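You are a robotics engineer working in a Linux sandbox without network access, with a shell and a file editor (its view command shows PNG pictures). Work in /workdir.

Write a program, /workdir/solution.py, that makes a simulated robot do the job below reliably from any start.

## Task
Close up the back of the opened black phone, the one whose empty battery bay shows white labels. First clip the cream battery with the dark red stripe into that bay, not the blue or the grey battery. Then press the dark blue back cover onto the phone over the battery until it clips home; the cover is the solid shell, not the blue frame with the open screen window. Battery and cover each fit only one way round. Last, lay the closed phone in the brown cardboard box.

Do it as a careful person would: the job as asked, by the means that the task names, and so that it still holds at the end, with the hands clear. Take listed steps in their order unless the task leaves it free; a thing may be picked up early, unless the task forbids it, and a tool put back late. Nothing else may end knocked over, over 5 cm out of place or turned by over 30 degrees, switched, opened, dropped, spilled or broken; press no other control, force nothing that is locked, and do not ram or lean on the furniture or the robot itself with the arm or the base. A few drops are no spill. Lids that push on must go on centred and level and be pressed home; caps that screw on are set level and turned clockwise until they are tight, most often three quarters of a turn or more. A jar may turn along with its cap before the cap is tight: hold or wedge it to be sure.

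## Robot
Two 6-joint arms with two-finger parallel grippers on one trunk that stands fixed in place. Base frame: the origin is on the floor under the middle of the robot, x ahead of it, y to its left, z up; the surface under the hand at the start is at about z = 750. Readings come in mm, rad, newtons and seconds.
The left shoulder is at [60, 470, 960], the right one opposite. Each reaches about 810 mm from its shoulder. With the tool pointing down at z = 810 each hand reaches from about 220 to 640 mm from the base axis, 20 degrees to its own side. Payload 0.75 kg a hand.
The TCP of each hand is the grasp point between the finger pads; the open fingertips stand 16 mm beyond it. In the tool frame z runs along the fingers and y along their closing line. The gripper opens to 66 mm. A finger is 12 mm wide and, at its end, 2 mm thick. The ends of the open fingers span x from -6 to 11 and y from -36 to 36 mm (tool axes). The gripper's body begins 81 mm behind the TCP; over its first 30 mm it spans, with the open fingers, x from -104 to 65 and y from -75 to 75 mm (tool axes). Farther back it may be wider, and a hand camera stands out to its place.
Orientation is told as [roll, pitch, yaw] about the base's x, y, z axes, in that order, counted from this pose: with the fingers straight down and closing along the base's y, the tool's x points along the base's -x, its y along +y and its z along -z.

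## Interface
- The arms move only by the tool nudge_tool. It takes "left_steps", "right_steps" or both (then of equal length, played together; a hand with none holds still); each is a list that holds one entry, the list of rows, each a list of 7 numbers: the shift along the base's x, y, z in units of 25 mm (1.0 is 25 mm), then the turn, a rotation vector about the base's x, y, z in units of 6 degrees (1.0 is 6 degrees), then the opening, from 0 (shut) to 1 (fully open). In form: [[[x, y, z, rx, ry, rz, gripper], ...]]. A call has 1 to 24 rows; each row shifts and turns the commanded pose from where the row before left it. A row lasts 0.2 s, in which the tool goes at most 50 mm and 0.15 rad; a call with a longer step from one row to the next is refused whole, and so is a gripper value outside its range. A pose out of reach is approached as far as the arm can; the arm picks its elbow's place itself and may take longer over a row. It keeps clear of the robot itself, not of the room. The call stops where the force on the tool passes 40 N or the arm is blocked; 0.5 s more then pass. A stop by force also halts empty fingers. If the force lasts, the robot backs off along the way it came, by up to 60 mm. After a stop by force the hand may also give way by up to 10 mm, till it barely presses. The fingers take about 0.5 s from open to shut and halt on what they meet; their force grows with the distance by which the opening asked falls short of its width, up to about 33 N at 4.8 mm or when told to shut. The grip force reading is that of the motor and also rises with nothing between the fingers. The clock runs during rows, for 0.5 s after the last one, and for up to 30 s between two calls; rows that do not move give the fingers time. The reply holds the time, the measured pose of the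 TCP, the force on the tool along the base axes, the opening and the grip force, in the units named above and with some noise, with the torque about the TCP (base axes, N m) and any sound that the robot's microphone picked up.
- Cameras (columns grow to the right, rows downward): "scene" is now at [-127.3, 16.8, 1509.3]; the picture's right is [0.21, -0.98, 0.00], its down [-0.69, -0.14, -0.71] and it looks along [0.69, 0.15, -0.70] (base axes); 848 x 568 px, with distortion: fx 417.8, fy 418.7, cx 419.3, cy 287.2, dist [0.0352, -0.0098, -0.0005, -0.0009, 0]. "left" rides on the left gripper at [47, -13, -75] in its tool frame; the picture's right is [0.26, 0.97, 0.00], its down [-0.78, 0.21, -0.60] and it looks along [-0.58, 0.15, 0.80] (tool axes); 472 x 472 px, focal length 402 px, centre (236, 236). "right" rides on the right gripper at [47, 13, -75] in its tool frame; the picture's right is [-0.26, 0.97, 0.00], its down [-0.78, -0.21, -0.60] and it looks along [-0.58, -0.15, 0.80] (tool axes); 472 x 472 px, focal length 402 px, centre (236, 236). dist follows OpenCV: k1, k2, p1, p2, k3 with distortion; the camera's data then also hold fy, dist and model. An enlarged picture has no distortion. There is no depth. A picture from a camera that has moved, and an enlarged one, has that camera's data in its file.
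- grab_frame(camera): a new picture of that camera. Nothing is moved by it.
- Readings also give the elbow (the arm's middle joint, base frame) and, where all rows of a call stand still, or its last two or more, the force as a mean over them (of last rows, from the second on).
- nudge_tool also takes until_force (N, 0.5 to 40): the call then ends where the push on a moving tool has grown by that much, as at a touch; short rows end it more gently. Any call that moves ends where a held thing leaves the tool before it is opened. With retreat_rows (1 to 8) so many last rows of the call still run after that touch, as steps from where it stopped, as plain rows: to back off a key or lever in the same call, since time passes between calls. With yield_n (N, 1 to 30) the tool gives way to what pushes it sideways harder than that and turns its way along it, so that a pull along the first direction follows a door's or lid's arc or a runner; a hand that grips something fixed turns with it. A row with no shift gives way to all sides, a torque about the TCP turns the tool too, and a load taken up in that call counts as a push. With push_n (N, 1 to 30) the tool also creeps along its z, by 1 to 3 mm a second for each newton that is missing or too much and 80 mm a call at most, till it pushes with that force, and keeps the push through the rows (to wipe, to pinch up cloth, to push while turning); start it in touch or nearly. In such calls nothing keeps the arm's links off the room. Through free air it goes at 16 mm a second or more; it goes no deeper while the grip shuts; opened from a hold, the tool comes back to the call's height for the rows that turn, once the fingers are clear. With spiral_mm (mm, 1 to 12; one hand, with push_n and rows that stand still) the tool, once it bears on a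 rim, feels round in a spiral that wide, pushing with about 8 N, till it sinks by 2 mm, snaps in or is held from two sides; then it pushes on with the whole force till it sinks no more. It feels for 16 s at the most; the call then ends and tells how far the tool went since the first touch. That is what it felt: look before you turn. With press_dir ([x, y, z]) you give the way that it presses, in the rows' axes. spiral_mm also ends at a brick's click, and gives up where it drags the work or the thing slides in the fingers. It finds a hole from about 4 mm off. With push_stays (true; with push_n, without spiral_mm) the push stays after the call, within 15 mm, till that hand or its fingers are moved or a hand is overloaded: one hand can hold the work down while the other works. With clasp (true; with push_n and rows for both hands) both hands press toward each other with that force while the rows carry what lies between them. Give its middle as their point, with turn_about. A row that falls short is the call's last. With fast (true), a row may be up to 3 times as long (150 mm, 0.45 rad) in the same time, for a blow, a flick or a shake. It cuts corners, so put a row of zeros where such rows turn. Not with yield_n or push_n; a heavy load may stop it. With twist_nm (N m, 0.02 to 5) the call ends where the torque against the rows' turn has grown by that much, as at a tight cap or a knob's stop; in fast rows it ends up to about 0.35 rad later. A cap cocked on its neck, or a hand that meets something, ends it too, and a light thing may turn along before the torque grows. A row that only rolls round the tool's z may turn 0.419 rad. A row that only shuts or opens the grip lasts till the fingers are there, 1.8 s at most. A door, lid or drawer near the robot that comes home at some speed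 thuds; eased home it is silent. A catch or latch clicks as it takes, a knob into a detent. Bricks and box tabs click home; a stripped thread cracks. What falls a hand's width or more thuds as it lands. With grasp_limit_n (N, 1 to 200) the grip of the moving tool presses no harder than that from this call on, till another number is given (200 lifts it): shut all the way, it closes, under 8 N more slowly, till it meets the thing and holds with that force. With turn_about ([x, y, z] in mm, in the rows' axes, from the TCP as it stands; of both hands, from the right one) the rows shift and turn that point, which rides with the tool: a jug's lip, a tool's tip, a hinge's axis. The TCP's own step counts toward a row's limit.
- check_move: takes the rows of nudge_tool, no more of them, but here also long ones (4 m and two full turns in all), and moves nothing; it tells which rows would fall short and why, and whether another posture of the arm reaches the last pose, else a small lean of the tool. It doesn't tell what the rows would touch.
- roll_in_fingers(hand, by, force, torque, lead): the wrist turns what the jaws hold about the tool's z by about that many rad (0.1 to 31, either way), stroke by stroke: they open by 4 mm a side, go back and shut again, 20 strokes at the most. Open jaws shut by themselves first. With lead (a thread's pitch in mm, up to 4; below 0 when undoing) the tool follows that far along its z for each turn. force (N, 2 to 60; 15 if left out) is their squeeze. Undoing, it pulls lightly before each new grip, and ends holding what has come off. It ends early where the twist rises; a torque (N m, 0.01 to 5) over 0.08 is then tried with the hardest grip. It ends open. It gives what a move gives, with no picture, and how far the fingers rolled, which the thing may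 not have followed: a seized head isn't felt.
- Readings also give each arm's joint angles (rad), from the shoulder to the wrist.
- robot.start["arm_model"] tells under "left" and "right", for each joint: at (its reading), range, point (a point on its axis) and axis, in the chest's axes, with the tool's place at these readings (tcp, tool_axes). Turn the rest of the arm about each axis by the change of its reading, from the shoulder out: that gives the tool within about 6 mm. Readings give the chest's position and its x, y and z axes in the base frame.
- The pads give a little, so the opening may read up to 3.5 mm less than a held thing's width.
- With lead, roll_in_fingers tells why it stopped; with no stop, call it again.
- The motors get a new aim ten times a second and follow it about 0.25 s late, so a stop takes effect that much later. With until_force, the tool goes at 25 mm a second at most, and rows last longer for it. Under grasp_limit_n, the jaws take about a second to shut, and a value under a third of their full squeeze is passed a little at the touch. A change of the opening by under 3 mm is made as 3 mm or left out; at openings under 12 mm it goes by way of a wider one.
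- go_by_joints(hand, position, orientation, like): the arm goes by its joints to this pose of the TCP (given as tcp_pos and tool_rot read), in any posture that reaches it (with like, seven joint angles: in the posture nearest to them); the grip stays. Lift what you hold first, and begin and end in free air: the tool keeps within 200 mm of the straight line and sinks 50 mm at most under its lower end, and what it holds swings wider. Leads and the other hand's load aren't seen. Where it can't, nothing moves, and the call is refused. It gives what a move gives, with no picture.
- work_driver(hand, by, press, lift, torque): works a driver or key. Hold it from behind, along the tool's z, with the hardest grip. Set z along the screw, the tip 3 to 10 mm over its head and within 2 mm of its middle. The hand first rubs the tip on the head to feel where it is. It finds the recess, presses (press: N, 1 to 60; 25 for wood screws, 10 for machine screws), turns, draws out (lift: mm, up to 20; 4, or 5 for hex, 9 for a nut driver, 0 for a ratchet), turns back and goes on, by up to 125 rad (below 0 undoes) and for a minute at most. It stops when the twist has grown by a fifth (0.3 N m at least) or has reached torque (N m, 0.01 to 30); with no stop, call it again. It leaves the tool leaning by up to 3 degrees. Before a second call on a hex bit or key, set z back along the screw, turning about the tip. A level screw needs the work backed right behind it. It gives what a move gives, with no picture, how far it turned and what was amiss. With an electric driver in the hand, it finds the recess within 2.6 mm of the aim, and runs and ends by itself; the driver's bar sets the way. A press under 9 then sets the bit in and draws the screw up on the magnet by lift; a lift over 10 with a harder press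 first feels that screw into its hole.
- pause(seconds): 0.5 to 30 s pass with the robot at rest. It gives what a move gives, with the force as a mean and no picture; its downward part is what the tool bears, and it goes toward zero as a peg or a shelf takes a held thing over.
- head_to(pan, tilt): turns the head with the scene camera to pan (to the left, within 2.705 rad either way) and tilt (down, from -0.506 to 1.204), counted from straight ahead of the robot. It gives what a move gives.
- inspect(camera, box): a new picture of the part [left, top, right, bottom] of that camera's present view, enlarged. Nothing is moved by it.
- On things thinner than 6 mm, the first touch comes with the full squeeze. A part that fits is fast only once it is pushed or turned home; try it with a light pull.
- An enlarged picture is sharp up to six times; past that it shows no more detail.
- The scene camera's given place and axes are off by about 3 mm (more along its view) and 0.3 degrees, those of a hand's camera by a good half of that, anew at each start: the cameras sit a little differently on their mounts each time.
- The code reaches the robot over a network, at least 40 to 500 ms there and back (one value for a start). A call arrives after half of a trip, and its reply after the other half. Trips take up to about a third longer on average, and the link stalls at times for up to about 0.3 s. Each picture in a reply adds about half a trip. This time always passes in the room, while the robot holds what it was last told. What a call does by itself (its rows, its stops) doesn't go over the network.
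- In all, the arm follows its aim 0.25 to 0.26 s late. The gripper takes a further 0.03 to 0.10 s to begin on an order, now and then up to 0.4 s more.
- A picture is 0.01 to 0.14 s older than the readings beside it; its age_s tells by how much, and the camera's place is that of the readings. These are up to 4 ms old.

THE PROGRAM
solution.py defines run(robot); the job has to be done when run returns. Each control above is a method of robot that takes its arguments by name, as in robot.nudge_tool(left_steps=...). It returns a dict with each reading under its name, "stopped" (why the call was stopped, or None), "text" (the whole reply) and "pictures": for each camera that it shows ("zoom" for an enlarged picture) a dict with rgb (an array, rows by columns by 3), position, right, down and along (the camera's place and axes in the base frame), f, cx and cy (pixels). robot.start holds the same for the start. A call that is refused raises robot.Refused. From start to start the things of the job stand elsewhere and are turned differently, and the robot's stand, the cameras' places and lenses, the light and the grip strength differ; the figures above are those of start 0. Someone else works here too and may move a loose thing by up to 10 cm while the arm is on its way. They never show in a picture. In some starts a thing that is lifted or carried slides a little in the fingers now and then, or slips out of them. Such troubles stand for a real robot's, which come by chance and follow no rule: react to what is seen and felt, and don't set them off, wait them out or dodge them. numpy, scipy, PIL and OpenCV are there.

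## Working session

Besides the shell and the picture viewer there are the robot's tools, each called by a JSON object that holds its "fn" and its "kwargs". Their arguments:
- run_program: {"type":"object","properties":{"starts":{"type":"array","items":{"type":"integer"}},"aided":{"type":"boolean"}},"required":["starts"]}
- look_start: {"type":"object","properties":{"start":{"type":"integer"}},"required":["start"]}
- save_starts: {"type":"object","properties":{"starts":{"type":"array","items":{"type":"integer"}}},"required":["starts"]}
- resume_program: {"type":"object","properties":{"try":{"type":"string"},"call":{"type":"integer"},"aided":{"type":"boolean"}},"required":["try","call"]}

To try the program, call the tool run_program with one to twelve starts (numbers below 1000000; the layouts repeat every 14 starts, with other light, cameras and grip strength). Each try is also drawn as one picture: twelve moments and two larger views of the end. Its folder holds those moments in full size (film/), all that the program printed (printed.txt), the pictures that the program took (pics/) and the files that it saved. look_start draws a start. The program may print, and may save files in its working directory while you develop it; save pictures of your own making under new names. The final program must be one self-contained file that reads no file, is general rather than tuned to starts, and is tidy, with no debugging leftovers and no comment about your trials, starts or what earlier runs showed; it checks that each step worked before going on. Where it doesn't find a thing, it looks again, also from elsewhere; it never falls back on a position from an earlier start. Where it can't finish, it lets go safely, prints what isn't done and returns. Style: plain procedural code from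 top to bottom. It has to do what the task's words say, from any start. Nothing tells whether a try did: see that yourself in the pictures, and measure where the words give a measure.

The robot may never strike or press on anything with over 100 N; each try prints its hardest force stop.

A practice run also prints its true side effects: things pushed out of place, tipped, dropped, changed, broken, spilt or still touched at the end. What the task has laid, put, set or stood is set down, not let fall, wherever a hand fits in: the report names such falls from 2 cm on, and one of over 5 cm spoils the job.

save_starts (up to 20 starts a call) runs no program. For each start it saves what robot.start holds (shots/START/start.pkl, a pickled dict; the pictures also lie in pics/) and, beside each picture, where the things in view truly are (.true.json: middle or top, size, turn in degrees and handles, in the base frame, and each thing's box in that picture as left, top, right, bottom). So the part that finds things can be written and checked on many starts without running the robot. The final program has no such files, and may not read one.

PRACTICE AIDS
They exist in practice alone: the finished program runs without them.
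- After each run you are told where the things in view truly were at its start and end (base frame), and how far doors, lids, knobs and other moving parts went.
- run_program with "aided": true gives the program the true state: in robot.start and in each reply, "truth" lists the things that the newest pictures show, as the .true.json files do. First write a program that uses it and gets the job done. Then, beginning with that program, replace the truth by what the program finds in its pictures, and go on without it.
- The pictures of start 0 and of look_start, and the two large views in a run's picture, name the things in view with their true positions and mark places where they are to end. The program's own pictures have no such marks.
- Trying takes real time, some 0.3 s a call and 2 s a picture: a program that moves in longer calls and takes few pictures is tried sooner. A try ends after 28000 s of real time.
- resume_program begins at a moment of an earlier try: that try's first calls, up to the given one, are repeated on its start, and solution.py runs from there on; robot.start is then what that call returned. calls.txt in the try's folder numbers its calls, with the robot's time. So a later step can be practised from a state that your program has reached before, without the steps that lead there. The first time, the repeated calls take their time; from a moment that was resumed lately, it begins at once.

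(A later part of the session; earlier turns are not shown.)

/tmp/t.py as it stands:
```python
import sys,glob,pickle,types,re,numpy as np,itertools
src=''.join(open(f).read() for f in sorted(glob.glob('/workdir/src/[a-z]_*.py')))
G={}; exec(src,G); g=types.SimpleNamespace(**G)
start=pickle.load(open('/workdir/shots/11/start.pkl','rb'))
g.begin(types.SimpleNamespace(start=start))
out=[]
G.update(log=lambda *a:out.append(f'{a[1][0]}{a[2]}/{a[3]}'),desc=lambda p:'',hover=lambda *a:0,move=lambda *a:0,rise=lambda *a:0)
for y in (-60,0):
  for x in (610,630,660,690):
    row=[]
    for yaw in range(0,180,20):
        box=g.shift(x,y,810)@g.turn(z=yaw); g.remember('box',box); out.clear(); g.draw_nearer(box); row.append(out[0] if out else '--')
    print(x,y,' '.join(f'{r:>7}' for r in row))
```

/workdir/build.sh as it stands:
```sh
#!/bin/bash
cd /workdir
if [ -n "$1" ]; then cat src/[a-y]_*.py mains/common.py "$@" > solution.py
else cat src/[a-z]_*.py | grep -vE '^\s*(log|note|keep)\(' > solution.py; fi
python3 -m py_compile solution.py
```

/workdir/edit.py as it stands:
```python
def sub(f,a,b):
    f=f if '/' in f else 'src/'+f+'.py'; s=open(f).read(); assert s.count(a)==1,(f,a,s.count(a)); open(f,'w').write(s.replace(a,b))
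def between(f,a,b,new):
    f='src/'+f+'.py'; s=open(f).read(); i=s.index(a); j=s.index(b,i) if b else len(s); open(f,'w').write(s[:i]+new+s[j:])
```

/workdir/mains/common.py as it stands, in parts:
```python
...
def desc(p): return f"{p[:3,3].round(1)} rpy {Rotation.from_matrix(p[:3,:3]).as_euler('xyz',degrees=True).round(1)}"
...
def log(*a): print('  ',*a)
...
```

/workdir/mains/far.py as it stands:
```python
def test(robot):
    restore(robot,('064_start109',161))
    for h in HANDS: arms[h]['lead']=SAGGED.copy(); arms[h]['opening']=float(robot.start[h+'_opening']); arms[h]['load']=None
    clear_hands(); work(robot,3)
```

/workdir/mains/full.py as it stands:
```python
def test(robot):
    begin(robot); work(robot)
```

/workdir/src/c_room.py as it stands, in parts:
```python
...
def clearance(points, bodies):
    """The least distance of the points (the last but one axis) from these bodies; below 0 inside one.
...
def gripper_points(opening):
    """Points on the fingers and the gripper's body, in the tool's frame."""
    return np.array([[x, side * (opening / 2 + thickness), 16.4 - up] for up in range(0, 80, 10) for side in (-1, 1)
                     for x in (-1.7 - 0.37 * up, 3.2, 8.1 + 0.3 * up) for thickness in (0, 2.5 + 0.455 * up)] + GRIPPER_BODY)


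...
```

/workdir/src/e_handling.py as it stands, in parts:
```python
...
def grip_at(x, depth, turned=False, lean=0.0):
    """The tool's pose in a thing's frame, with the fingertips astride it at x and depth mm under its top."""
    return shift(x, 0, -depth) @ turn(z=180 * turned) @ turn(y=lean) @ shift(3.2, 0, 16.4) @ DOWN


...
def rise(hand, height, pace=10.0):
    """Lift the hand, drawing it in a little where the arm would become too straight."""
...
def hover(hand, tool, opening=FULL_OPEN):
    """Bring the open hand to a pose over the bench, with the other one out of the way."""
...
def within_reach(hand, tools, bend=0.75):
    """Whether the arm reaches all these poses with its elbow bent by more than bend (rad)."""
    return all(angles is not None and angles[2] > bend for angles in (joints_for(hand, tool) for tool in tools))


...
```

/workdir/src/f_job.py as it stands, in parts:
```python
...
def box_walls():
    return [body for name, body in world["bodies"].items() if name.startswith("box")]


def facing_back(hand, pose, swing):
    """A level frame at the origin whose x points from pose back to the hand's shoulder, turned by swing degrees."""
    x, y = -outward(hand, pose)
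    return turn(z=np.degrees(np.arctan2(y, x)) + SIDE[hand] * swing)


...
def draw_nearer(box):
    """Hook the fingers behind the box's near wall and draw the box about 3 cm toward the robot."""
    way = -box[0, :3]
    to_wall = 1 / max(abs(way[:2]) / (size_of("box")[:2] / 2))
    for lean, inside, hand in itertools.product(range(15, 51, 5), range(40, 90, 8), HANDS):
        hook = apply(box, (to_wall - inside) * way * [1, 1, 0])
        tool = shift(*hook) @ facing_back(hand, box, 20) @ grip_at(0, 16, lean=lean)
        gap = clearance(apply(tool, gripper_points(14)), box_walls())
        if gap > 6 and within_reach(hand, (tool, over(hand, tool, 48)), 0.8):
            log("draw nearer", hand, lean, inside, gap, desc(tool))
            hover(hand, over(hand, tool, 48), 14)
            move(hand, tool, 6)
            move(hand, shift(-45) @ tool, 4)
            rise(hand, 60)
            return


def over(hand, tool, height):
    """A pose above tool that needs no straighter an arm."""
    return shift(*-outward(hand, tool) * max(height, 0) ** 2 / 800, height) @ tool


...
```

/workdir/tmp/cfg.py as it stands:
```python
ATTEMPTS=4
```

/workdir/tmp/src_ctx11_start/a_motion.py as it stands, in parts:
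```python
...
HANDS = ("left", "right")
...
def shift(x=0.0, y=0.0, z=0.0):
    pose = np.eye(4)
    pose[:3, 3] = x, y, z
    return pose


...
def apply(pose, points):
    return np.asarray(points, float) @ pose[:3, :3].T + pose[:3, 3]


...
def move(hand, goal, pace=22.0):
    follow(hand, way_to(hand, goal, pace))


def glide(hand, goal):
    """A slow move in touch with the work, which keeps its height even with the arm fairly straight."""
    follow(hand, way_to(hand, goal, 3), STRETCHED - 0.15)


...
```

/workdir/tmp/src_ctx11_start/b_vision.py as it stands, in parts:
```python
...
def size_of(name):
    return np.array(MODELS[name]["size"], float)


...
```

```bash
cd /workdir && cut -c1-190 runs/067_start109/out.txt; head -14 runs/067_start109/trace.txt
```

```text
   STEP lay the phone in the box
  [0] #162 box [630.4 -59.2 819.7] rpy [  0.1   3.9 -18.4] body:1.00 
  [1] #163 closed phone [272.1 -25.3 767.3] rpy [  1.4   0.5 -90. ] body:0.99 windows:0.85 
   draw nearer right 30 64 10.51767853860345 [578.4 -62.2 815.9] rpy [180.  -30.   15.8]
   BYSTANDER box for repaired phones # 168 [628. -58. 787. -18.] -> [623. -57. 787. -19.]
Trouble while trying to lay the phone in the box: the box stood too far off
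   TRUTH phone[275, -26, 756] yaw -90 tilt 1 cover[275, -26, 759] yaw -90 tilt 1
KEPT trouble call 170
  [2] #173 box [624.7 -57.9 819.5] rpy [  0.9   3.  -18.8] body:0.99 
  [3] #174 closed phone [272.2 -25.3 767.4] rpy [  1.1   0.4 -90. ] body:1.00 windows:0.85 
   draw nearer right 30 56 6.469593258590186 [564.5 -61.  815.3] rpy [180.  -30.   16.1]
   BYSTANDER box for repaired phones # 179 [623. -57. 787. -19.] -> [608. -52. 790. -17.]
Trouble while trying to lay the phone in the box: the box stood too far off
   TRUTH phone[275, -26, 756] yaw -90 tilt 1 cover[275, -26, 759] yaw -90 tilt 1
KEPT trouble call 181
  [4] #184 box [609.7 -54.4 821.6] rpy [ -4.1  -1.8 162.9] body:1.00 
  [5] #185 closed phone [272.1 -25.2 767.4] rpy [  1.3   0.3 -90. ] body:1.00 windows:0.81 
   laying right [  4.1  -6.3 -32.8] rpy [ 6.1 43.  25.4] 0 [0.778, 1.087, 0.834, -0.618, 0.706, -2.166]
  [6] #189 closed phone [282.5 -29.6 759.9] rpy [  2.2  -2.  -89.9] body:0.96 windows:0.96 
  [7] #192 closed phone [279.8 -28.8 760.8] rpy [ -0.8   0.5 -90. ] body:1.00 windows:0.97 
  [8] #194 closed phone [279.6 -29.3 760.5] rpy [ -0.7   0.6 -90. ] body:1.00 windows:0.96 
  [9] #196 closed phone [279.7 -29.4 760.4] rpy [ -0.7   0.7 -90. ] body:1.00 windows:0.96 
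   miss [-1.2 -0.4 -0.4]
  [10] #199 closed phone [279.7 -28.9 775.2] rpy [ -0.7   0.4 -90. ] body:1.00 windows:0.92 
  [11] #201 closed phone [583.7 -61.2 888.5] rpy [  0.4 -39.5   4.7] body:0.91 windows:0.99 
  [12] #202 box [609.3 -54.4 822. ] rpy [ -4.   -1.8 163. ] body:0.99 
  [13] #206 closed phone [606.9 -45.2 834.8] rpy [  1.1 -43.5   3.9] body:0.74 windows:0.55 
   down 45 slope 43.5 [3.3 5.  4.6] [-1.8 -0.7 45. ]
  [14] #208 closed phone [608.1 -48.6 831.8] rpy [  0.7 -43.3   3.6] body:0.79 windows:0.35 
   down 38 slope 43.3 [4.4 4.4 4.2] [-1.7 -3.3 37.8]
   BYSTANDER box for repaired phones # 209 [608. -52. 790. -17.] -> [612. -52. 788. -17.]
  [15] #210 closed phone [606.7 -49.7 821.5] rpy [  0.3 -41.7   4.1] body:0.82 windows:0.36 
   down 31 slope 41.7 [-13.3 -13.5   4.3] [-4.  -3.4 23. ]
  [16] #212 closed phone [608.9 -48.1 826.8] rpy [  0.9 -43.    3.7] body:0.80 windows:0.18 
   down 24 slope 43.0 [-0.5  0.5  3.8] [-1.9 -0.5 24.8]
   BYSTANDER box for repaired phones # 213 [612. -52. 788. -17.] -> [612. -51. 784. -17.]
  [17] #214 closed phone [610.9 -49.2 824.2] rpy [  0.6 -43.    4.1] body:0.82 windows:0.08 
   down 17 slope 43.0 [4.4 5.2 4.9] [-0.8 -0.6 17.9]
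  [18] #216 closed phone [614.  -49.5 822.1] rpy [  1.  -39.8   4.1] body:0.80 windows:0.02 
   down 10 slope 39.8 [ -9.7 -11.1   9.1] [ 1.8  0.3 13.5]
  [19] #218 closed phone [612.6 -53.  815.7] rpy [  0.5 -30.1   3.8] body:0.78 windows:0.07 
   down 3 slope 30.1 [5.9 4.  8.5] [-1.7 -2.5  6.3]
  [20] #220 closed phone [617.  -50.9 806.3] rpy [  1.  -16.6   3.9] body:0.69 windows:0.08 
   down -4 slope 16.6 [1.  2.7 8.1] [ 0.1  0.5 -5. ]
  [21] #223 closed phone [613.7 -53.4 794.9] rpy [ 10.9 -18.2  -2.8] body:0.67 windows:0.22 
Trouble while trying to lay the phone in the box: the closed phone is not where the right hand expects it
   TRUTH phone[611, -42, 762] yaw 6 tilt 2 cover[611, -42, 765] yaw 6 tilt 2
KEPT trouble call 226
  [22] #229 box [613.2 -51.4 816. ] rpy [ -0.1   1.6 -17.9] body:0.99 
  [23] #231 closed phone [608.3 -41.6 774.7] rpy [-0.4  2.2  5.3] body:1.00 windows:1.00 
KEPT step3 call 231
Done.
164 r n2 q[0.614, -0.318, 2.213, 1.297] p[251, -329, 969] F[8, 7, -2] o14.4 
165 r n24 q[0.696, 0.621, 1.299, 0.949] p[502, -126, 875] F[-14, -14, 0] o14.4 
166 r n19 q[0.714, 0.977, 0.756, 1.03] p[574, -67, 847] F[-2, 0, 4] o14.4 
167 r n10 q[0.71, 0.988, 0.871, 0.845] p[578, -65, 812] F[6, 6, 4] o14.4 
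168 r n22 q[0.766, 0.834, 1.138, 0.726] p[536, -62, 825] F[20, 18, -4] o14.4 
169 r n7 q[0.768, 0.759, 1.068, 0.86] p[537, -60, 884] F[-1, -1, -9] o14.4 
171 r n24 q[0.714, -0.051, 1.998, 1.178] p[315, -266, 953] F[10, 10, -1] o14.4 
172 r n8 q[0.628, -0.291, 2.173, 1.351] p[251, -328, 974] F[10, 8, 0] o14.4 
175 r n2 q[0.627, -0.295, 2.176, 1.354] p[250, -329, 974] F[5, 5, -2] o14.4 
176 r n24 q[0.723, 0.597, 1.356, 0.922] p[489, -125, 872] F[-13, -12, 1] o14.4 
177 r n8 q[0.73, 0.92, 0.888, 0.944] p[560, -65, 842] F[-22, -20, 0] o14.4 
178 r n6 q[0.731, 0.937, 0.965, 0.799] p[562, -62, 814] F[4, 2, 5] o14.4 
179 r n12 q[0.787, 0.808, 1.196, 0.702] p[522, -59, 823] F[17, 18, -6] o14.4 
180 r n7 q[0.789, 0.724, 1.138, 0.829] p[522, -56, 883] F[-2, -1, -10] o14.4 
```

```bash
cd /workdir && cat > /tmp/e.py <<'E'
from edit import *
sub('f_job','''            move(hand, shift(-45) @ tool, 4)
''','''            glide(hand, shift(-50, 0, -10) @ tool)
''')
sub('f_job','''for lean, inside, hand in itertools.product(range(15, 51, 5), range(40, 90, 8), HANDS):''','''for lean, inside, hand in itertools.product(range(15, 51, 5), range(40, 90, 4), HANDS):''')
E
PYTHONPATH=. python3 /tmp/e.py; ./build.sh mains/far.py tmp/cfg.py
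```

```text
(no output)
```

{"fn": "resume_program", "kwargs": {"try": "063_start109", "call": 192, "aided": true}}

```text
start 109: the program ran to its end; ended at 493 s after 65 calls; force stops 0; side effects: none; picture: runs/068_start109/film.png
truly, at the start (base frame, mm): opened keypad phone middle [358.0, -21.0, 756.0], turned 92.0 degrees; box for repaired phones top [593.0, -57.0, 758.0], turned -21.0 degrees; cream phone battery middle [400.0, -150.0, 788.0], turned 90.0 degrees; small transformer middle [404.0, -151.0, 767.0], turned 90.0 degrees; phone back cover middle [400.0, 100.0, 781.0], turned 90.0 degrees; solder wire spool middle [416.0, 100.0, 763.0], turned 90.0 degrees; hot air heat knob middle [469.0, -302.0, 808.0], turned to -0.0 degrees (shut -120.0, open 120.0); hot air switch middle [474.0, -345.0, 807.0], turned to 12.0 degrees (shut 12.0, open -12.0); hot air station middle [545.0, -316.0, 817.0], turned -90.0 degrees; hot air station flex middle [513.0, 67.0, 758.0]; hot air station plug middle [510.0, 300.0, 783.0], turned 90.0 degrees; grey phone battery middle [545.0, 150.0, 753.0], turned 172.0 degrees; hot air handpiece middle [584.0, -238.0, 795.0], turned -180.0 degrees; box for repaired phones middle [594.0, -57.0, 785.0], turned -21.0 degrees; hot air cradle middle [593.0, -238.0, 780.0], turned 90.0 degrees; blue phone battery middle [605.0, 125.0, 753.0], turned -160.0 degrees
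truly, at the end (base frame, mm): opened keypad phone middle [576.0, -19.0, 762.0], turned 99.0 degrees; box for repaired phones top [591.0, -25.0, 756.0], turned -4.0 degrees; green flux lid middle [330.0, 430.0, 771.0], turned 90.0 degrees; flux jar middle [330.0, 430.0, 762.0], turned 90.0 degrees; hot air heat knob middle [469.0, -302.0, 808.0], turned to -0.0 degrees (shut -120.0, open 120.0); hot air switch middle [474.0, -345.0, 807.0], turned to 12.0 degrees (shut 12.0, open -12.0); small transformer middle [404.0, -151.0, 767.0], turned 90.0 degrees; hot air station plug middle [510.0, 300.0, 783.0], turned 90.0 degrees; parts tray middle [330.0, 550.0, 759.0], turned 90.0 degrees; charging hub plug middle [510.0, 397.0, 783.0], turned 90.0 degrees; hot air station middle [545.0, -316.0, 817.0], turned -90.0 degrees; solder wire spool middle [416.0, 100.0, 763.0], turned 90.0 degrees; black phone charger middle [510.0, 494.0, 792.0], turned 90.0 degrees; hot air handpiece middle [584.0, -238.0, 795.0], turned -180.0 degrees; grey phone battery middle [545.0, 150.0, 753.0], turned 172.0 degrees; soldering station plug middle [510.0, 591.0, 783.0], turned 90.0 degrees
truly, parts that move: hot air heat knob turns from -120 (shut) to 120 (open) degrees: -0 at the start, -0 to -0 on the way, -0 at the end; hot air switch turns from 12 (shut) to -12 (open) degrees: 12 at the start, 12 to 12 on the way, 12 at the end
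```

```bash
cd /workdir && cut -c1-190 runs/068_start109/out.txt; head -7 runs/068_start109/trace.txt
```

```text
   STEP lay the phone in the box
  [0] #162 box [630.4 -59.2 819.7] rpy [  0.1   3.9 -18.4] body:1.00 
  [1] #163 closed phone [272.2 -25.3 767.3] rpy [  1.4   0.5 -90. ] body:0.99 windows:0.85 
   draw nearer right 30 60 7.604088185095426 [574.4 -62.2 816.2] rpy [180.  -30.   15.8]
   BYSTANDER box for repaired phones # 168 [628. -58. 787. -18.] -> [612. -50. 784. -15.]
   BYSTANDER box for repaired phones # 169 [612. -50. 784. -15.] -> [617. -43. 785. -12.]
Trouble while trying to lay the phone in the box: the box stood too far off
   TRUTH phone[275, -26, 756] yaw -90 tilt 1 cover[275, -26, 759] yaw -90 tilt 1
KEPT trouble call 170
  [2] #173 box [618.5 -43.7 817.1] rpy [  0.1   2.2 -12.2] body:1.00 
  [3] #174 closed phone [272.1 -25.3 767.4] rpy [  1.1   0.5 -90. ] body:1.00 windows:0.85 
   draw nearer right 30 52 7.004555071918048 [557.7 -47.  812.4] rpy [180.  -30.   17.4]
   BYSTANDER box for repaired phones # 179 [617. -43. 785. -12.] -> [590. -25. 783.  -3.]
Trouble while trying to lay the phone in the box: the box stood too far off
   TRUTH phone[275, -26, 756] yaw -90 tilt 1 cover[275, -26, 759] yaw -90 tilt 1
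KEPT trouble call 181
  [4] #184 box [592.6 -24.8 817.6] rpy [ 0.1  2.2 -3.6] body:1.00 
  [5] #185 closed phone [272.1 -25.3 767.4] rpy [  1.3   0.3 -90. ] body:1.00 windows:0.81 
   laying right [-12.   -0.8 -39.7] rpy [   0.7   42.2 -169.1] 0 [0.819, 1.084, 0.859, -0.56, 0.714, -2.207]
  [6] #189 closed phone [282.4 -29.7 759.9] rpy [  2.1  -1.9 -89.9] body:0.97 windows:0.95 
  [7] #192 closed phone [279.8 -28.9 760.8] rpy [ -0.7   0.4 -90. ] body:1.00 windows:0.96 
  [8] #194 closed phone [279.6 -29.3 760.5] rpy [ -0.6   0.5 -90. ] body:1.00 windows:0.96 
  [9] #196 closed phone [279.7 -29.4 760.4] rpy [ -0.7   0.6 -90. ] body:1.00 windows:0.95 
   miss [ 0.3 -0.4  1.1]
  [10] #199 closed phone [280.4 -27.9 775.3] rpy [ -0.6   0.5 -89.9] body:1.00 windows:0.97 
  [11] #201 closed phone [553.5 -43.4 875.3] rpy [ -0.2 -35.8   7.7] body:0.90 windows:0.93 
  [12] #202 box [592.5 -24.7 817.6] rpy [ 0.1  2.2 -3.6] body:1.00 
  [13] #206 closed phone [577.4 -26.5 824.1] rpy [  0.6 -40.4   6.2] body:0.76 windows:0.32 
   down 44 slope 40.4 [3.4 3.2 3.8] [-1.4 -1.6 45. ]
  [14] #208 closed phone [577.4 -27.  818.8] rpy [  0.6 -39.4   6.7] body:0.81 windows:0.30 
   down 37 slope 39.4 [3.5 5.1 3.7] [-2.7 -1.2 36.8]
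  [15] #210 closed phone [579.3 -27.5 812.5] rpy [  0.4 -39.4   6.8] body:0.82 windows:0.36 
   down 30 slope 39.4 [2.6 4.3 4.2] [-0.9 -1.  28. ]
  [16] #212 closed phone [580.7 -28.1 813.6] rpy [  0.6 -38.8   7. ] body:0.81 windows:0.22 
   down 23 slope 38.8 [5.4 7.4 6.8] [-0.7 -1.  25.3]
   BYSTANDER box for repaired phones # 213 [590. -25. 783.  -3.] -> [593. -25. 783.  -4.]
  [17] #214 closed phone [584.7 -27.5 814.9] rpy [  1.2 -36.7   6.4] body:0.81 windows:0.18 
   down 16 slope 36.8 [5.7 6.7 7.4] [ 2.7  0.9 23.4]
   BYSTANDER box for repaired phones # 215 [593. -25. 783.  -4.] -> [590. -26. 782.  -4.]
  [18] #216 closed phone [586.  -29.5 803.4] rpy [  0.2 -21.5   7.5] body:0.80 windows:0.02 
   down 9 slope 21.5 [7.8 7.4 7.1] [ 1.1 -0.8  9.6]
  [19] #218 closed phone [587.6 -31.6 796.3] rpy [ 0.4 -9.4  6.8] body:0.59 windows:0.00 
   down 2 slope 9.4 [6.6 4.6 7.8] [-0.3 -1.9  0.4]
  [20] #220 closed phone [589.6 -28.6 791. ] rpy [ 1.  -2.3  7.3] body:0.57 windows:0.05 
   down -5 slope 2.5 [2.  0.4 8.2] [-0.7  2.2 -5.8]
  [21] #223 closed phone [579.9 -21.4 768.3] rpy [-0.9  1.9  7.4] body:0.98 windows:0.75 
   lies [-11.1   2.6 -46.2] rpy [-1.4 -0.3 11. ]
KEPT step3 call 224
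Done.
164 r n2 q[0.614, -0.318, 2.213, 1.297] p[251, -329, 968] F[5, 6, -3] o14.4 
165 r n24 q[0.703, 0.613, 1.314, 0.944] p[498, -127, 875] F[-13, -13, 1] o14.4 
166 r n17 q[0.721, 0.965, 0.787, 1.026] p[568, -68, 845] F[-24, -20, 0] o14.4 
167 r n12 q[0.714, 0.962, 0.913, 0.806] p[575, -63, 817] F[4, 5, 4] o14.4 
168 r n19 q[0.771, 0.822, 1.192, 0.686] p[529, -65, 816] F[19, 17, -4] o14.4 
169 r n7 q[0.775, 0.75, 1.117, 0.836] p[529, -62, 874] F[-1, -2, -9] o14.4 
171 r n24 q[0.723, -0.054, 2.009, 1.175] p[312, -266, 951] F[10, 10, 0] o14.4 
```

```bash
cd /workdir && cat > /tmp/e.py <<'E'
from edit import *
between('f_job','def draw_nearer(box):','def over(hand','''def draw_nearer(box):
    """Hook the fingers behind the box's near wall and draw the box about 3 cm toward the robot."""
    for lean, inside, hand in itertools.product(range(15, 51, 5), range(40, 90, 4), HANDS):
        back = facing_back(hand, box, 20)
        way = (inv(box) @ back)[:2, 0]
        to_wall = 1 / max(abs(way) / (size_of("box")[:2] / 2))
        tool = shift(*apply(box, [*(to_wall - inside) * way, 0])) @ back @ grip_at(0, 16, lean=lean)
        gap = clearance(apply(tool, gripper_points(14)), box_walls())
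        if gap > 6 and within_reach(hand, (tool, over(hand, tool, 48)), 0.8):
            log("draw nearer", hand, lean, inside, gap, desc(tool))
            hover(hand, over(hand, tool, 48), 14)
            move(hand, tool, 6)
            glide(hand, shift(*apply(back, [52, 0, -10])) @ tool)
            rise(hand, 60)
            return


''')
E
PYTHONPATH=. python3 /tmp/e.py; python3 /tmp/t.py; ./build.sh mains/far.py tmp/cfg.py
```

```text
Traceback (most recent call last):
  File "/tmp/t.py", line 12, in <module>
    box=g.shift(x,y,810)@g.turn(z=yaw); g.remember('box',box); out.clear(); g.draw_nearer(box); row.append(out[0] if out else '--')
                                                                            ~~~~~~~~~~~~~^^^^^
  File "<string>", line 1544, in draw_nearer
  File "<string>", line 276, in glide
  File "<string>", line 265, in follow
  File "<string>", line 208, in play
  File "<string>", line 188, in send
  File "<string>", line 92, in call
AttributeError: 'types.SimpleNamespace' object has no attribute 'nudge_tool'
```

{"fn": "resume_program", "kwargs": {"try": "063_start109", "call": 192, "aided": true}}

```text
start 109: the program ran to its end; ended at 493 s after 67 calls; force stops 0; side effects: none; picture: runs/069_start109/film.png
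truly, at the start (base frame, mm): opened keypad phone middle [358.0, -21.0, 756.0], turned 92.0 degrees; box for repaired phones top [593.0, -57.0, 758.0], turned -21.0 degrees; cream phone battery middle [400.0, -150.0, 788.0], turned 90.0 degrees; small transformer middle [404.0, -151.0, 767.0], turned 90.0 degrees; phone back cover middle [400.0, 100.0, 781.0], turned 90.0 degrees; solder wire spool middle [416.0, 100.0, 763.0], turned 90.0 degrees; hot air heat knob middle [469.0, -302.0, 808.0], turned to -0.0 degrees (shut -120.0, open 120.0); hot air switch middle [474.0, -345.0, 807.0], turned to 12.0 degrees (shut 12.0, open -12.0); hot air station middle [545.0, -316.0, 817.0], turned -90.0 degrees; hot air station flex middle [513.0, 67.0, 758.0]; hot air station plug middle [510.0, 300.0, 783.0], turned 90.0 degrees; grey phone battery middle [545.0, 150.0, 753.0], turned 172.0 degrees; hot air handpiece middle [584.0, -238.0, 795.0], turned -180.0 degrees; box for repaired phones middle [594.0, -57.0, 785.0], turned -21.0 degrees; hot air cradle middle [593.0, -238.0, 780.0], turned 90.0 degrees; blue phone battery middle [605.0, 125.0, 753.0], turned -160.0 degrees
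truly, at the end (base frame, mm): opened keypad phone middle [580.0, -33.0, 762.0], turned 93.0 degrees; box for repaired phones top [584.0, -27.0, 756.0], turned -5.0 degrees; green flux lid middle [330.0, 430.0, 771.0], turned 90.0 degrees; flux jar middle [330.0, 430.0, 762.0], turned 90.0 degrees; hot air heat knob middle [469.0, -302.0, 808.0], turned to -0.0 degrees (shut -120.0, open 120.0); hot air switch middle [474.0, -345.0, 807.0], turned to 12.0 degrees (shut 12.0, open -12.0); small transformer middle [404.0, -151.0, 767.0], turned 90.0 degrees; hot air station plug middle [510.0, 300.0, 783.0], turned 90.0 degrees; parts tray middle [330.0, 550.0, 759.0], turned 90.0 degrees; charging hub plug middle [510.0, 397.0, 783.0], turned 90.0 degrees; hot air station middle [545.0, -316.0, 817.0], turned -90.0 degrees; solder wire spool middle [416.0, 100.0, 763.0], turned 90.0 degrees; black phone charger middle [510.0, 494.0, 792.0], turned 90.0 degrees; hot air handpiece middle [584.0, -238.0, 795.0], turned -180.0 degrees; grey phone battery middle [545.0, 150.0, 753.0], turned 172.0 degrees; soldering station plug middle [510.0, 591.0, 783.0], turned 90.0 degrees
truly, parts that move: hot air heat knob turns from -120 (shut) to 120 (open) degrees: -0 at the start, -0 to -0 on the way, -0 at the end; hot air switch turns from 12 (shut) to -12 (open) degrees: 12 at the start, 12 to 12 on the way, 12 at the end
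```

```bash
cd /workdir && cut -c1-190 runs/069_start109/out.txt | grep -v "closed phone \["; head -7 runs/069_start109/trace.txt
```

```text
   STEP lay the phone in the box
  [0] #162 box [630.4 -59.2 819.7] rpy [  0.1   3.9 -18.4] body:1.00 
   draw nearer right 25 60 8.912981618077424 [562.3 -78.5 817.6] rpy [180.  -25.   15.8]
   BYSTANDER box for repaired phones # 168 [628. -58. 787. -18.] -> [609. -53. 785. -17.]
   BYSTANDER box for repaired phones # 169 [609. -53. 785. -17.] -> [615. -48. 786. -15.]
Trouble while trying to lay the phone in the box: the box stood too far off
   TRUTH phone[275, -26, 756] yaw -90 tilt 1 cover[275, -26, 759] yaw -90 tilt 1
KEPT trouble call 170
  [2] #173 box [616.7 -48.7 818.5] rpy [  0.1  -3.2 164.9] body:0.99 
   draw nearer right 20 52 6.866693368409772 [545.3 -70.8 817.1] rpy [180.  -20.   17.1]
   BYSTANDER box for repaired phones # 179 [615. -48. 786. -15.] -> [585. -40. 784. -11.]
   BYSTANDER box for repaired phones # 180 [585. -40. 784. -11.] -> [587. -29. 785.  -6.]
Trouble while trying to lay the phone in the box: the box stood too far off
   BYSTANDER box for repaired phones # 181 [587. -29. 785.  -6.] -> [591. -28. 785.  -5.]
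   TRUTH phone[275, -26, 756] yaw -90 tilt 1 cover[275, -26, 759] yaw -90 tilt 1
KEPT trouble call 181
  [4] #184 box [590.8 -27.9 819.1] rpy [ 0.1  3.2 -5.1] body:1.00 
   laying right [-20.1  -8.3 -39.8] rpy [   0.4   43.2 -175.8] 15 [0.849, 1.07, 0.881, -0.645, 0.801, -2.01]
   miss [-0.6 -0.6  0.1]
  [12] #202 box [590.8 -27.8 819.1] rpy [ 0.1  3.2 -5.1] body:1.00 
   down 35 slope 40.4 [0.  0.6 2.9] [-0.3 -0.3 36.8]
   down 28 slope 39.3 [-7.5 -9.2  4.4] [-1.4 -2.1 26.9]
   down 21 slope 39.1 [3.3 4.  4.3] [ 0.  -0.  22.5]
   BYSTANDER box for repaired phones # 211 [591. -28. 785.  -5.] -> [587. -28. 783.  -5.]
   down 14 slope 39.4 [-0.4 -0.5  4.9] [ 1.3 -0.3 14.6]
   down 7 slope 38.1 [-1.2 -1.1  7.4] [ 1.5  1.  12.4]
   down 0 slope 24.9 [ -6.4 -11.1  11.3] [2.9 1.7 6.3]
   down -7 slope 19.3 [-12.2 -17.6  11.4] [ -1.7  -1.5 -10. ]
Trouble while trying to lay the phone in the box: the closed phone is not where the right hand expects it
   TRUTH phone[580, -33, 762] yaw 3 tilt 2 cover[580, -33, 766] yaw 2 tilt 2
KEPT trouble call 223
  [21] #226 box [585.5 -27.8 817.2] rpy [ -0.4  -1.7 174.6] body:1.00 
KEPT step3 call 228
Done.
164 r n2 q[0.614, -0.318, 2.213, 1.295] p[251, -329, 969] F[8, 7, -1] o14.4 
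165 r n24 q[0.686, 0.628, 1.281, 1.009] p[497, -132, 874] F[-14, -14, 0] o14.4 
166 r n7 q[0.698, 0.93, 0.822, 1.093] p[559, -84, 848] F[-22, -19, -1] o14.4 
167 r n14 q[0.705, 0.927, 0.965, 0.887] p[557, -80, 813] F[8, 6, 3] o14.4 
168 r n17 q[0.742, 0.759, 1.271, 0.731] p[516, -89, 821] F[18, 16, -5] o14.4 
169 r n7 q[0.744, 0.681, 1.206, 0.871] p[516, -86, 880] F[0, -1, -9] o14.4 
171 r n24 q[0.7, -0.07, 2.023, 1.183] p[309, -273, 952] F[10, 10, -1] o14.4 
```

```bash
cd /workdir && echo "ATTEMPTS=6" > tmp/cfg.py; ./build.sh mains/full.py tmp/cfg.py
```

```text
(no output)
```

{"fn": "run_program", "kwargs": {"starts": [107,25,109], "aided": true}}

```text
start 107: the program ran to its end; ended at 312 s after 196 calls; force stops 0; side effects: none; picture: runs/070_start107/film.png
truly, at the start (base frame, mm): opened keypad phone middle [287.0, 9.0, 756.0], turned -37.0 degrees; box for repaired phones top [557.0, -8.0, 752.0], turned -63.0 degrees; cream phone battery middle [350.0, -100.0, 788.0], turned 90.0 degrees; small transformer middle [355.0, -100.0, 767.0], turned 90.0 degrees; hot air heat knob middle [419.0, -252.0, 808.0], turned to -0.0 degrees (shut -120.0, open 120.0); hot air switch middle [424.0, -295.0, 807.0], turned to 12.0 degrees (shut 12.0, open -12.0); phone back cover middle [350.0, 150.0, 781.0], turned 90.0 degrees; hot air station middle [495.0, -266.0, 817.0], turned -90.0 degrees; solder wire spool middle [365.0, 150.0, 763.0], turned 90.0 degrees; hot air handpiece middle [534.0, -188.0, 795.0], turned -180.0 degrees; hot air cradle middle [543.0, -188.0, 780.0], turned 90.0 degrees; box for repaired phones middle [557.0, -8.0, 780.0], turned -63.0 degrees; hot air station flex middle [463.0, 118.0, 757.0]; hot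 air station plug middle [460.0, 350.0, 783.0], turned 90.0 degrees; grey phone battery middle [495.0, 200.0, 753.0], turned 172.0 degrees; blue phone battery middle [555.0, 175.0, 753.0], turned -160.0 degrees
truly, at the end (base frame, mm): opened keypad phone middle [564.0, -21.0, 759.0], turned 117.0 degrees; box for repaired phones top [555.0, -8.0, 752.0], turned -63.0 degrees; hot air switch middle [424.0, -295.0, 807.0], turned to 12.0 degrees (shut 12.0, open -12.0); hot air heat knob middle [419.0, -252.0, 808.0], turned to -0.0 degrees (shut -120.0, open 120.0); green flux lid middle [280.0, 480.0, 771.0], turned 90.0 degrees; flux jar middle [280.0, 480.0, 762.0], turned 90.0 degrees; hot air station plug middle [460.0, 350.0, 783.0], turned 90.0 degrees; solder wire spool middle [365.0, 150.0, 763.0], turned 90.0 degrees; hot air station middle [495.0, -266.0, 817.0], turned -90.0 degrees; small transformer middle [355.0, -100.0, 767.0], turned 90.0 degrees; parts tray middle [280.0, 600.0, 759.0], turned 90.0 degrees; grey phone battery middle [495.0, 200.0, 753.0], turned 172.0 degrees; hot air station flex middle [463.0, 118.0, 757.0]; hot air handpiece middle [534.0, -188.0, 795.0], turned -180.0 degrees; hot air cradle middle [543.0, -188.0, 780.0], turned 90.0 degrees; blue phone battery middle [555.0, 175.0, 753.0], turned -160.0 degrees
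truly, parts that move: hot air heat knob turns from -120 (shut) to 120 (open) degrees: -0 at the start, -0 to -0 on the way, -0 at the end; hot air switch turns from 12 (shut) to -12 (open) degrees: 12 at the start, 12 to 12 on the way, 12 at the end

start 25: the program ran to its end; ended at 318 s after 196 calls; force stops 0; side effects: none; picture: runs/070_start25/film.png
truly, at the start (base frame, mm): opened keypad phone middle [358.0, -21.0, 756.0], turned 92.0 degrees; box for repaired phones top [593.0, -57.0, 758.0], turned -21.0 degrees; hot air heat knob middle [469.0, -302.0, 808.0], turned to -0.0 degrees (shut -120.0, open 120.0); hot air switch middle [474.0, -345.0, 807.0], turned to 12.0 degrees (shut 12.0, open -12.0); hot air station middle [545.0, -316.0, 817.0], turned -90.0 degrees; cream phone battery middle [400.0, -150.0, 788.0], turned 90.0 degrees; phone back cover middle [400.0, 100.0, 781.0], turned 90.0 degrees; small transformer middle [404.0, -151.0, 767.0], turned 90.0 degrees; solder wire spool middle [416.0, 100.0, 763.0], turned 90.0 degrees; hot air handpiece middle [584.0, -238.0, 795.0], turned -180.0 degrees; hot air cradle middle [593.0, -238.0, 780.0], turned 90.0 degrees; hot air station flex middle [513.0, 67.0, 758.0]; hot air station plug middle [510.0, 300.0, 783.0], turned 90.0 degrees; grey phone battery middle [545.0, 150.0, 753.0], turned 172.0 degrees; box for repaired phones middle [594.0, -57.0, 785.0], turned -21.0 degrees; blue phone battery middle [605.0, 125.0, 753.0], turned -160.0 degrees
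truly, at the end (base frame, mm): opened keypad phone middle [574.0, -53.0, 764.0], turned -21.0 degrees; box for repaired phones top [594.0, -57.0, 757.0], turned -22.0 degrees; green flux lid middle [330.0, 430.0, 771.0], turned 90.0 degrees; flux jar middle [330.0, 430.0, 762.0], turned 90.0 degrees; hot air heat knob middle [469.0, -302.0, 808.0], turned to -0.0 degrees (shut -120.0, open 120.0); hot air switch middle [474.0, -345.0, 807.0], turned to 12.0 degrees (shut 12.0, open -12.0); small transformer middle [405.0, -150.0, 767.0], turned 90.0 degrees; hot air station plug middle [510.0, 300.0, 783.0], turned 90.0 degrees; parts tray middle [330.0, 550.0, 759.0], turned 90.0 degrees; charging hub plug middle [510.0, 397.0, 783.0], turned 90.0 degrees; hot air station middle [545.0, -316.0, 817.0], turned -90.0 degrees; solder wire spool middle [416.0, 100.0, 763.0], turned 90.0 degrees; black phone charger middle [510.0, 494.0, 792.0], turned 90.0 degrees; hot air handpiece middle [584.0, -238.0, 795.0], turned -180.0 degrees; grey phone battery middle [545.0, 150.0, 753.0], turned 172.0 degrees; hot air cradle middle [593.0, -238.0, 780.0], turned 90.0 degrees
truly, parts that move: hot air heat knob turns from -120 (shut) to 120 (open) degrees: -0 at the start, -0 to -0 on the way, -0 at the end; hot air switch turns from 12 (shut) to -12 (open) degrees: 12 at the start, 12 to 12 on the way, 12 at the end

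start 109: the program ran to its end; ended at 372 s after 203 calls; force stops 0; side effects: none; picture: runs/070_start109/film.png
truly, at the start (base frame, mm): opened keypad phone middle [358.0, -21.0, 756.0], turned 92.0 degrees; box for repaired phones top [593.0, -57.0, 758.0], turned -21.0 degrees; cream phone battery middle [400.0, -150.0, 788.0], turned 90.0 degrees; small transformer middle [404.0, -151.0, 767.0], turned 90.0 degrees; phone back cover middle [400.0, 100.0, 781.0], turned 90.0 degrees; solder wire spool middle [416.0, 100.0, 763.0], turned 90.0 degrees; hot air heat knob middle [469.0, -302.0, 808.0], turned to -0.0 degrees (shut -120.0, open 120.0); hot air switch middle [474.0, -345.0, 807.0], turned to 12.0 degrees (shut 12.0, open -12.0); hot air station middle [545.0, -316.0, 817.0], turned -90.0 degrees; hot air station flex middle [513.0, 67.0, 758.0]; hot air station plug middle [510.0, 300.0, 783.0], turned 90.0 degrees; grey phone battery middle [545.0, 150.0, 753.0], turned 172.0 degrees; hot air handpiece middle [584.0, -238.0, 795.0], turned -180.0 degrees; box for repaired phones middle [594.0, -57.0, 785.0], turned -21.0 degrees; hot air cradle middle [593.0, -238.0, 780.0], turned 90.0 degrees; blue phone battery middle [605.0, 125.0, 753.0], turned -160.0 degrees
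truly, at the end (base frame, mm): opened keypad phone middle [573.0, -54.0, 772.0], turned -22.0 degrees; box for repaired phones top [591.0, -56.0, 766.0], turned -23.0 degrees; green flux lid middle [330.0, 430.0, 771.0], turned 90.0 degrees; flux jar middle [330.0, 430.0, 762.0], turned 90.0 degrees; hot air heat knob middle [469.0, -302.0, 808.0], turned to -0.0 degrees (shut -120.0, open 120.0); hot air switch middle [474.0, -345.0, 807.0], turned to 12.0 degrees (shut 12.0, open -12.0); small transformer middle [405.0, -150.0, 767.0], turned 90.0 degrees; hot air station plug middle [510.0, 300.0, 783.0], turned 90.0 degrees; parts tray middle [330.0, 550.0, 759.0], turned 90.0 degrees; charging hub plug middle [510.0, 397.0, 783.0], turned 90.0 degrees; hot air station middle [545.0, -316.0, 817.0], turned -90.0 degrees; solder wire spool middle [416.0, 100.0, 763.0], turned 90.0 degrees; black phone charger middle [510.0, 494.0, 792.0], turned 90.0 degrees; hot air handpiece middle [584.0, -238.0, 795.0], turned -180.0 degrees; grey phone battery middle [545.0, 150.0, 753.0], turned 172.0 degrees; hot air cradle middle [593.0, -238.0, 780.0], turned 90.0 degrees
truly, parts that move: hot air heat knob turns from -120 (shut) to 120 (open) degrees: -0 at the start, -0 to -0 on the way, -0 at the end; hot air switch turns from 12 (shut) to -12 (open) degrees: 12 at the start, 12 to 12 on the way, 12 at the end
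```

```bash
cd /workdir; for f in runs/070_*/out.txt; do echo $f; grep -E "Trouble|Done|done|BYST|laying|lies|STEP|CRASH" $f | cut -c1-170; done
```

```text
runs/070_start107/out.txt
   STEP find the things
   STEP clip the battery into the phone
   STEP press the back cover home
   STEP lay the phone in the box
   laying right [-15.9   3.3 -46.9] rpy [ 0.3 31.3 88.8] 0 [0.78, 1.067, 0.877, -0.252, 0.712, -2.708]
   lies [-16.    0.9 -46.7] rpy [ -1.5  -0.7 -91.1]
Done.
runs/070_start109/out.txt
   STEP find the things
   STEP clip the battery into the phone
   STEP press the back cover home
   STEP lay the phone in the box
   laying right [ 15.9   3.6 -39.1] rpy [ 3.4 34.  92. ] 0 [0.552, 1.083, 0.815, 0.52, 0.891, 2.146]
   BYSTANDER box for repaired phones # 194 [594. -57. 785. -21.] -> [589. -60. 794. -23.]
   lies [ 18.8   5.6 -40.6] rpy [ 5.7 10.9 89.7]
Trouble while trying to lay the phone in the box: the phone does not lie flat in the box
Done.
runs/070_start25/out.txt
   STEP find the things
   STEP clip the battery into the phone
   STEP press the back cover home
   STEP lay the phone in the box
   laying right [ 15.9   3.6 -39.1] rpy [ 4.  34.2 92.3] 0 [0.556, 1.057, 0.866, 0.529, 0.861, 2.135]
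   BYSTANDER box for repaired phones # 184 [594. -57. 785. -21.] -> [591. -58. 789. -21.]
   BYSTANDER box for repaired phones # 186 [591. -58. 789. -21.] -> [592. -56. 783. -21.]
   BYSTANDER box for repaired phones # 190 [592. -56. 783. -21.] -> [593. -59. 789. -22.]
   BYSTANDER box for repaired phones # 192 [593. -59. 789. -22.] -> [593. -57. 783. -22.]
   lies [ 13.1   2.9 -49. ] rpy [ 2.7  1.1 89.7]
Done.
```

```bash
cd /workdir && grep -A45 "STEP lay" runs/070_start109/out.txt | cut -c1-170 | tail -34; grep -A45 "STEP lay" runs/070_start25/out.txt | cut -c1-170 | tail -24; ls runs/070_start109/pics | grep zoom.png | tail -4; python3 - <<'E'
import cv2,glob,numpy as np
fs=sorted(glob.glob('/workdir/runs/070_start109/pics/*.png'))[-13:-1]
ims=[]
for f in fs:
    im=cv2.imread(f); im=cv2.resize(im,(470,380)); cv2.putText(im,f.split('/')[-1],(5,20),0,.6,(0,0,255),2); ims.append(im)
cv2.imwrite('/workdir/tmp/a.png',np.vstack([np.hstack(ims[i:i+4]) for i in range(0,12,4)]))
E
```

```text
  [51] #158 closed phone [279.3 -35.2 767.6] rpy [  3.3   0.7 -92.1] body:0.99 windows:0.67 
   laying right [ 15.9   3.6 -39.1] rpy [ 3.4 34.  92. ] 0 [0.552, 1.083, 0.815, 0.52, 0.891, 2.146]
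  [52] #162 closed phone [289.6 -40.1 761.4] rpy [  1.8   0.4 -91.9] body:0.98 windows:1.00 
  [53] #165 closed phone [287.4 -39.2 760.6] rpy [  1.6  -0.4 -91.8] body:1.00 
  [54] #167 closed phone [286.8 -39.7 760.5] rpy [  1.3   0.1 -91.8] body:1.00 windows:1.00 
  [55] #169 closed phone [286.7 -39.7 760.5] rpy [  1.4   0.1 -91.9] body:1.00 windows:1.00 
   miss [ 1.   0.3 -1.1]
  [56] #172 closed phone [287.9 -38.9 774.8] rpy [  1.3  -0.4 -91.7] body:1.00 windows:1.00 
  [57] #174 closed phone [555.  -71.8 871.5] rpy [  -0.5   32.7 -112.4] body:0.89 windows:0.81 
  [58] #175 box [595.6 -57.7 818.2] rpy [  0.   -2.9 158.5] body:0.98 
  [59] #180 closed phone [575.1 -54.  812.3] rpy [  -0.3   33.4 -111.5] body:0.74 windows:0.65 
   down 37 slope 33.4 [6.9 5.1 3.7] [-3.   0.2 34.6]
  [60] #182 closed phone [577.4 -55.3 808.1] rpy [  -0.2   34.5 -111.6] body:0.74 windows:0.62 
   down 30 slope 34.5 [6.9 3.8 4.5] [-1.3 -0.6 30. ]
  [61] #184 closed phone [579.5 -55.8 805.4] rpy [   0.9   35.6 -110.7] body:0.53 windows:0.68 
   down 23 slope 35.6 [4.6 1.4 4.2] [ 0.5 -1.1 26.2]
  [62] #186 closed phone [579.4 -52.8 800.4] rpy [  -0.3   31.2 -111.8] body:0.81 windows:0.20 
   down 16 slope 31.2 [9.7 5.2 5.8] [-1.2 -0.  17.5]
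  [63] #188 closed phone [579.3 -54.6 794.6] rpy [   0.4   31.4 -111.1] body:0.51 windows:0.72 
   down 9 slope 31.4 [2.8 1.  7.8] [-0.3  2.5 14.1]
  [64] #190 closed phone [576.4 -59.1 782.1] rpy [  -0.3    9.4 -111.3] body:0.50 windows:0.57 
   down 2 slope 9.4 [-22.5 -12.3   8.3] [-3.4 -0.9 -3. ]
  [65] #192 closed phone [579.6 -59.7 781.9] rpy [  -0.5    6.4 -111.7] body:0.51 windows:0.56 
   down -5 slope 6.4 [-2.8 -0.6  8.1] [-0.9 -1.6 -5.4]
   BYSTANDER box for repaired phones # 194 [594. -57. 785. -21.] -> [589. -60. 794. -23.]
  [66] #195 closed phone [574.5 -55.3 775.2] rpy [   2.8   10.9 -112.3] body:0.97 windows:0.90 
   lies [ 18.8   5.6 -40.6] rpy [ 5.7 10.9 89.7]
Trouble while trying to lay the phone in the box: the phone does not lie flat in the box
   TRUTH phone[573, -54, 772] yaw -112 tilt 10 battery[565, -74, 770] yaw -112 tilt 10 cover[573, -54, 775] yaw -112 tilt 10
KEPT trouble call 198
  [67] #201 box [590.7 -63.8 821.8] rpy [ -8.9   0.9 155.8] body:0.93 
  [68] #203 closed phone [570.1 -54.3 783. ] rpy [   0.5    9.6 -113.1] body:1.00 windows:0.86 
KEPT step3 call 203
Done.
  [57] #174 closed phone [550.9 -69.4 872. ] rpy [  -0.8   33.6 -112.7] body:0.99 windows:1.00 
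  [58] #175 box [592.2 -57.8 809. ] rpy [  0.3  -3.3 158.7] body:0.98 
  [59] #179 closed phone [572.5 -55.7 817.6] rpy [   0.1   35.  -111.2] body:0.80 windows:0.76 
   down 38 slope 35.0 [-19.6 -12.9   2.8] [-1.3 -0.8 38.2]
  [60] #181 closed phone [573.  -54.1 813.3] rpy [  -0.1   35.6 -111.2] body:0.76 windows:0.74 
   down 31 slope 35.6 [-0.7 -0.4  3.8] [-1.4  0.5 32.3]
  [61] #183 closed phone [572.4 -58.1 801.5] rpy [  -0.8   34.9 -112.1] body:0.54 windows:0.76 
   down 24 slope 34.9 [-20.  -12.4   2.3] [-2.8 -3.2 19. ]
   BYSTANDER box for repaired phones # 184 [594. -57. 785. -21.] -> [591. -58. 789. -21.]
  [62] #185 closed phone [575.5 -53.3 806. ] rpy [  -0.2   34.7 -111.5] body:0.80 windows:0.15 
   down 17 slope 34.7 [-10.9  -7.1   5.3] [-1.  -0.1 19.3]
   BYSTANDER box for repaired phones # 186 [591. -58. 789. -21.] -> [592. -56. 783. -21.]
  [63] #187 closed phone [577.4 -50.9 801.8] rpy [  -0.1   31.5 -111.8] body:0.81 
   down 10 slope 31.5 [5.2 2.9 7.8] [ 0.1  2.1 14.3]
  [64] #189 closed phone [574.5 -52.7 787.2] rpy [  -0.8   13.5 -111.4] body:0.78 
   down 3 slope 13.5 [-16.3  -8.2   7.2] [-3.9 -1.4 -1.8]
   BYSTANDER box for repaired phones # 190 [592. -56. 783. -21.] -> [593. -59. 789. -22.]
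  [65] #191 closed phone [580.  -52.  786.6] rpy [  -0.5    9.7 -111.8] body:0.80 
   down -4 slope 9.7 [6.  4.6 8.5] [ 0.4 -1.9 -4.3]
   BYSTANDER box for repaired phones # 192 [593. -59. 789. -22.] -> [593. -57. 783. -22.]
  [66] #194 closed phone [576.1 -55.  767.9] rpy [  -0.6    0.8 -111.7] body:0.97 windows:1.00 
   lies [ 13.1   2.9 -49. ] rpy [ 2.7  1.1 89.7]
KEPT step3 call 195
Done.
208_zoom.png
237_zoom.png
238_zoom.png
239_zoom.png
```

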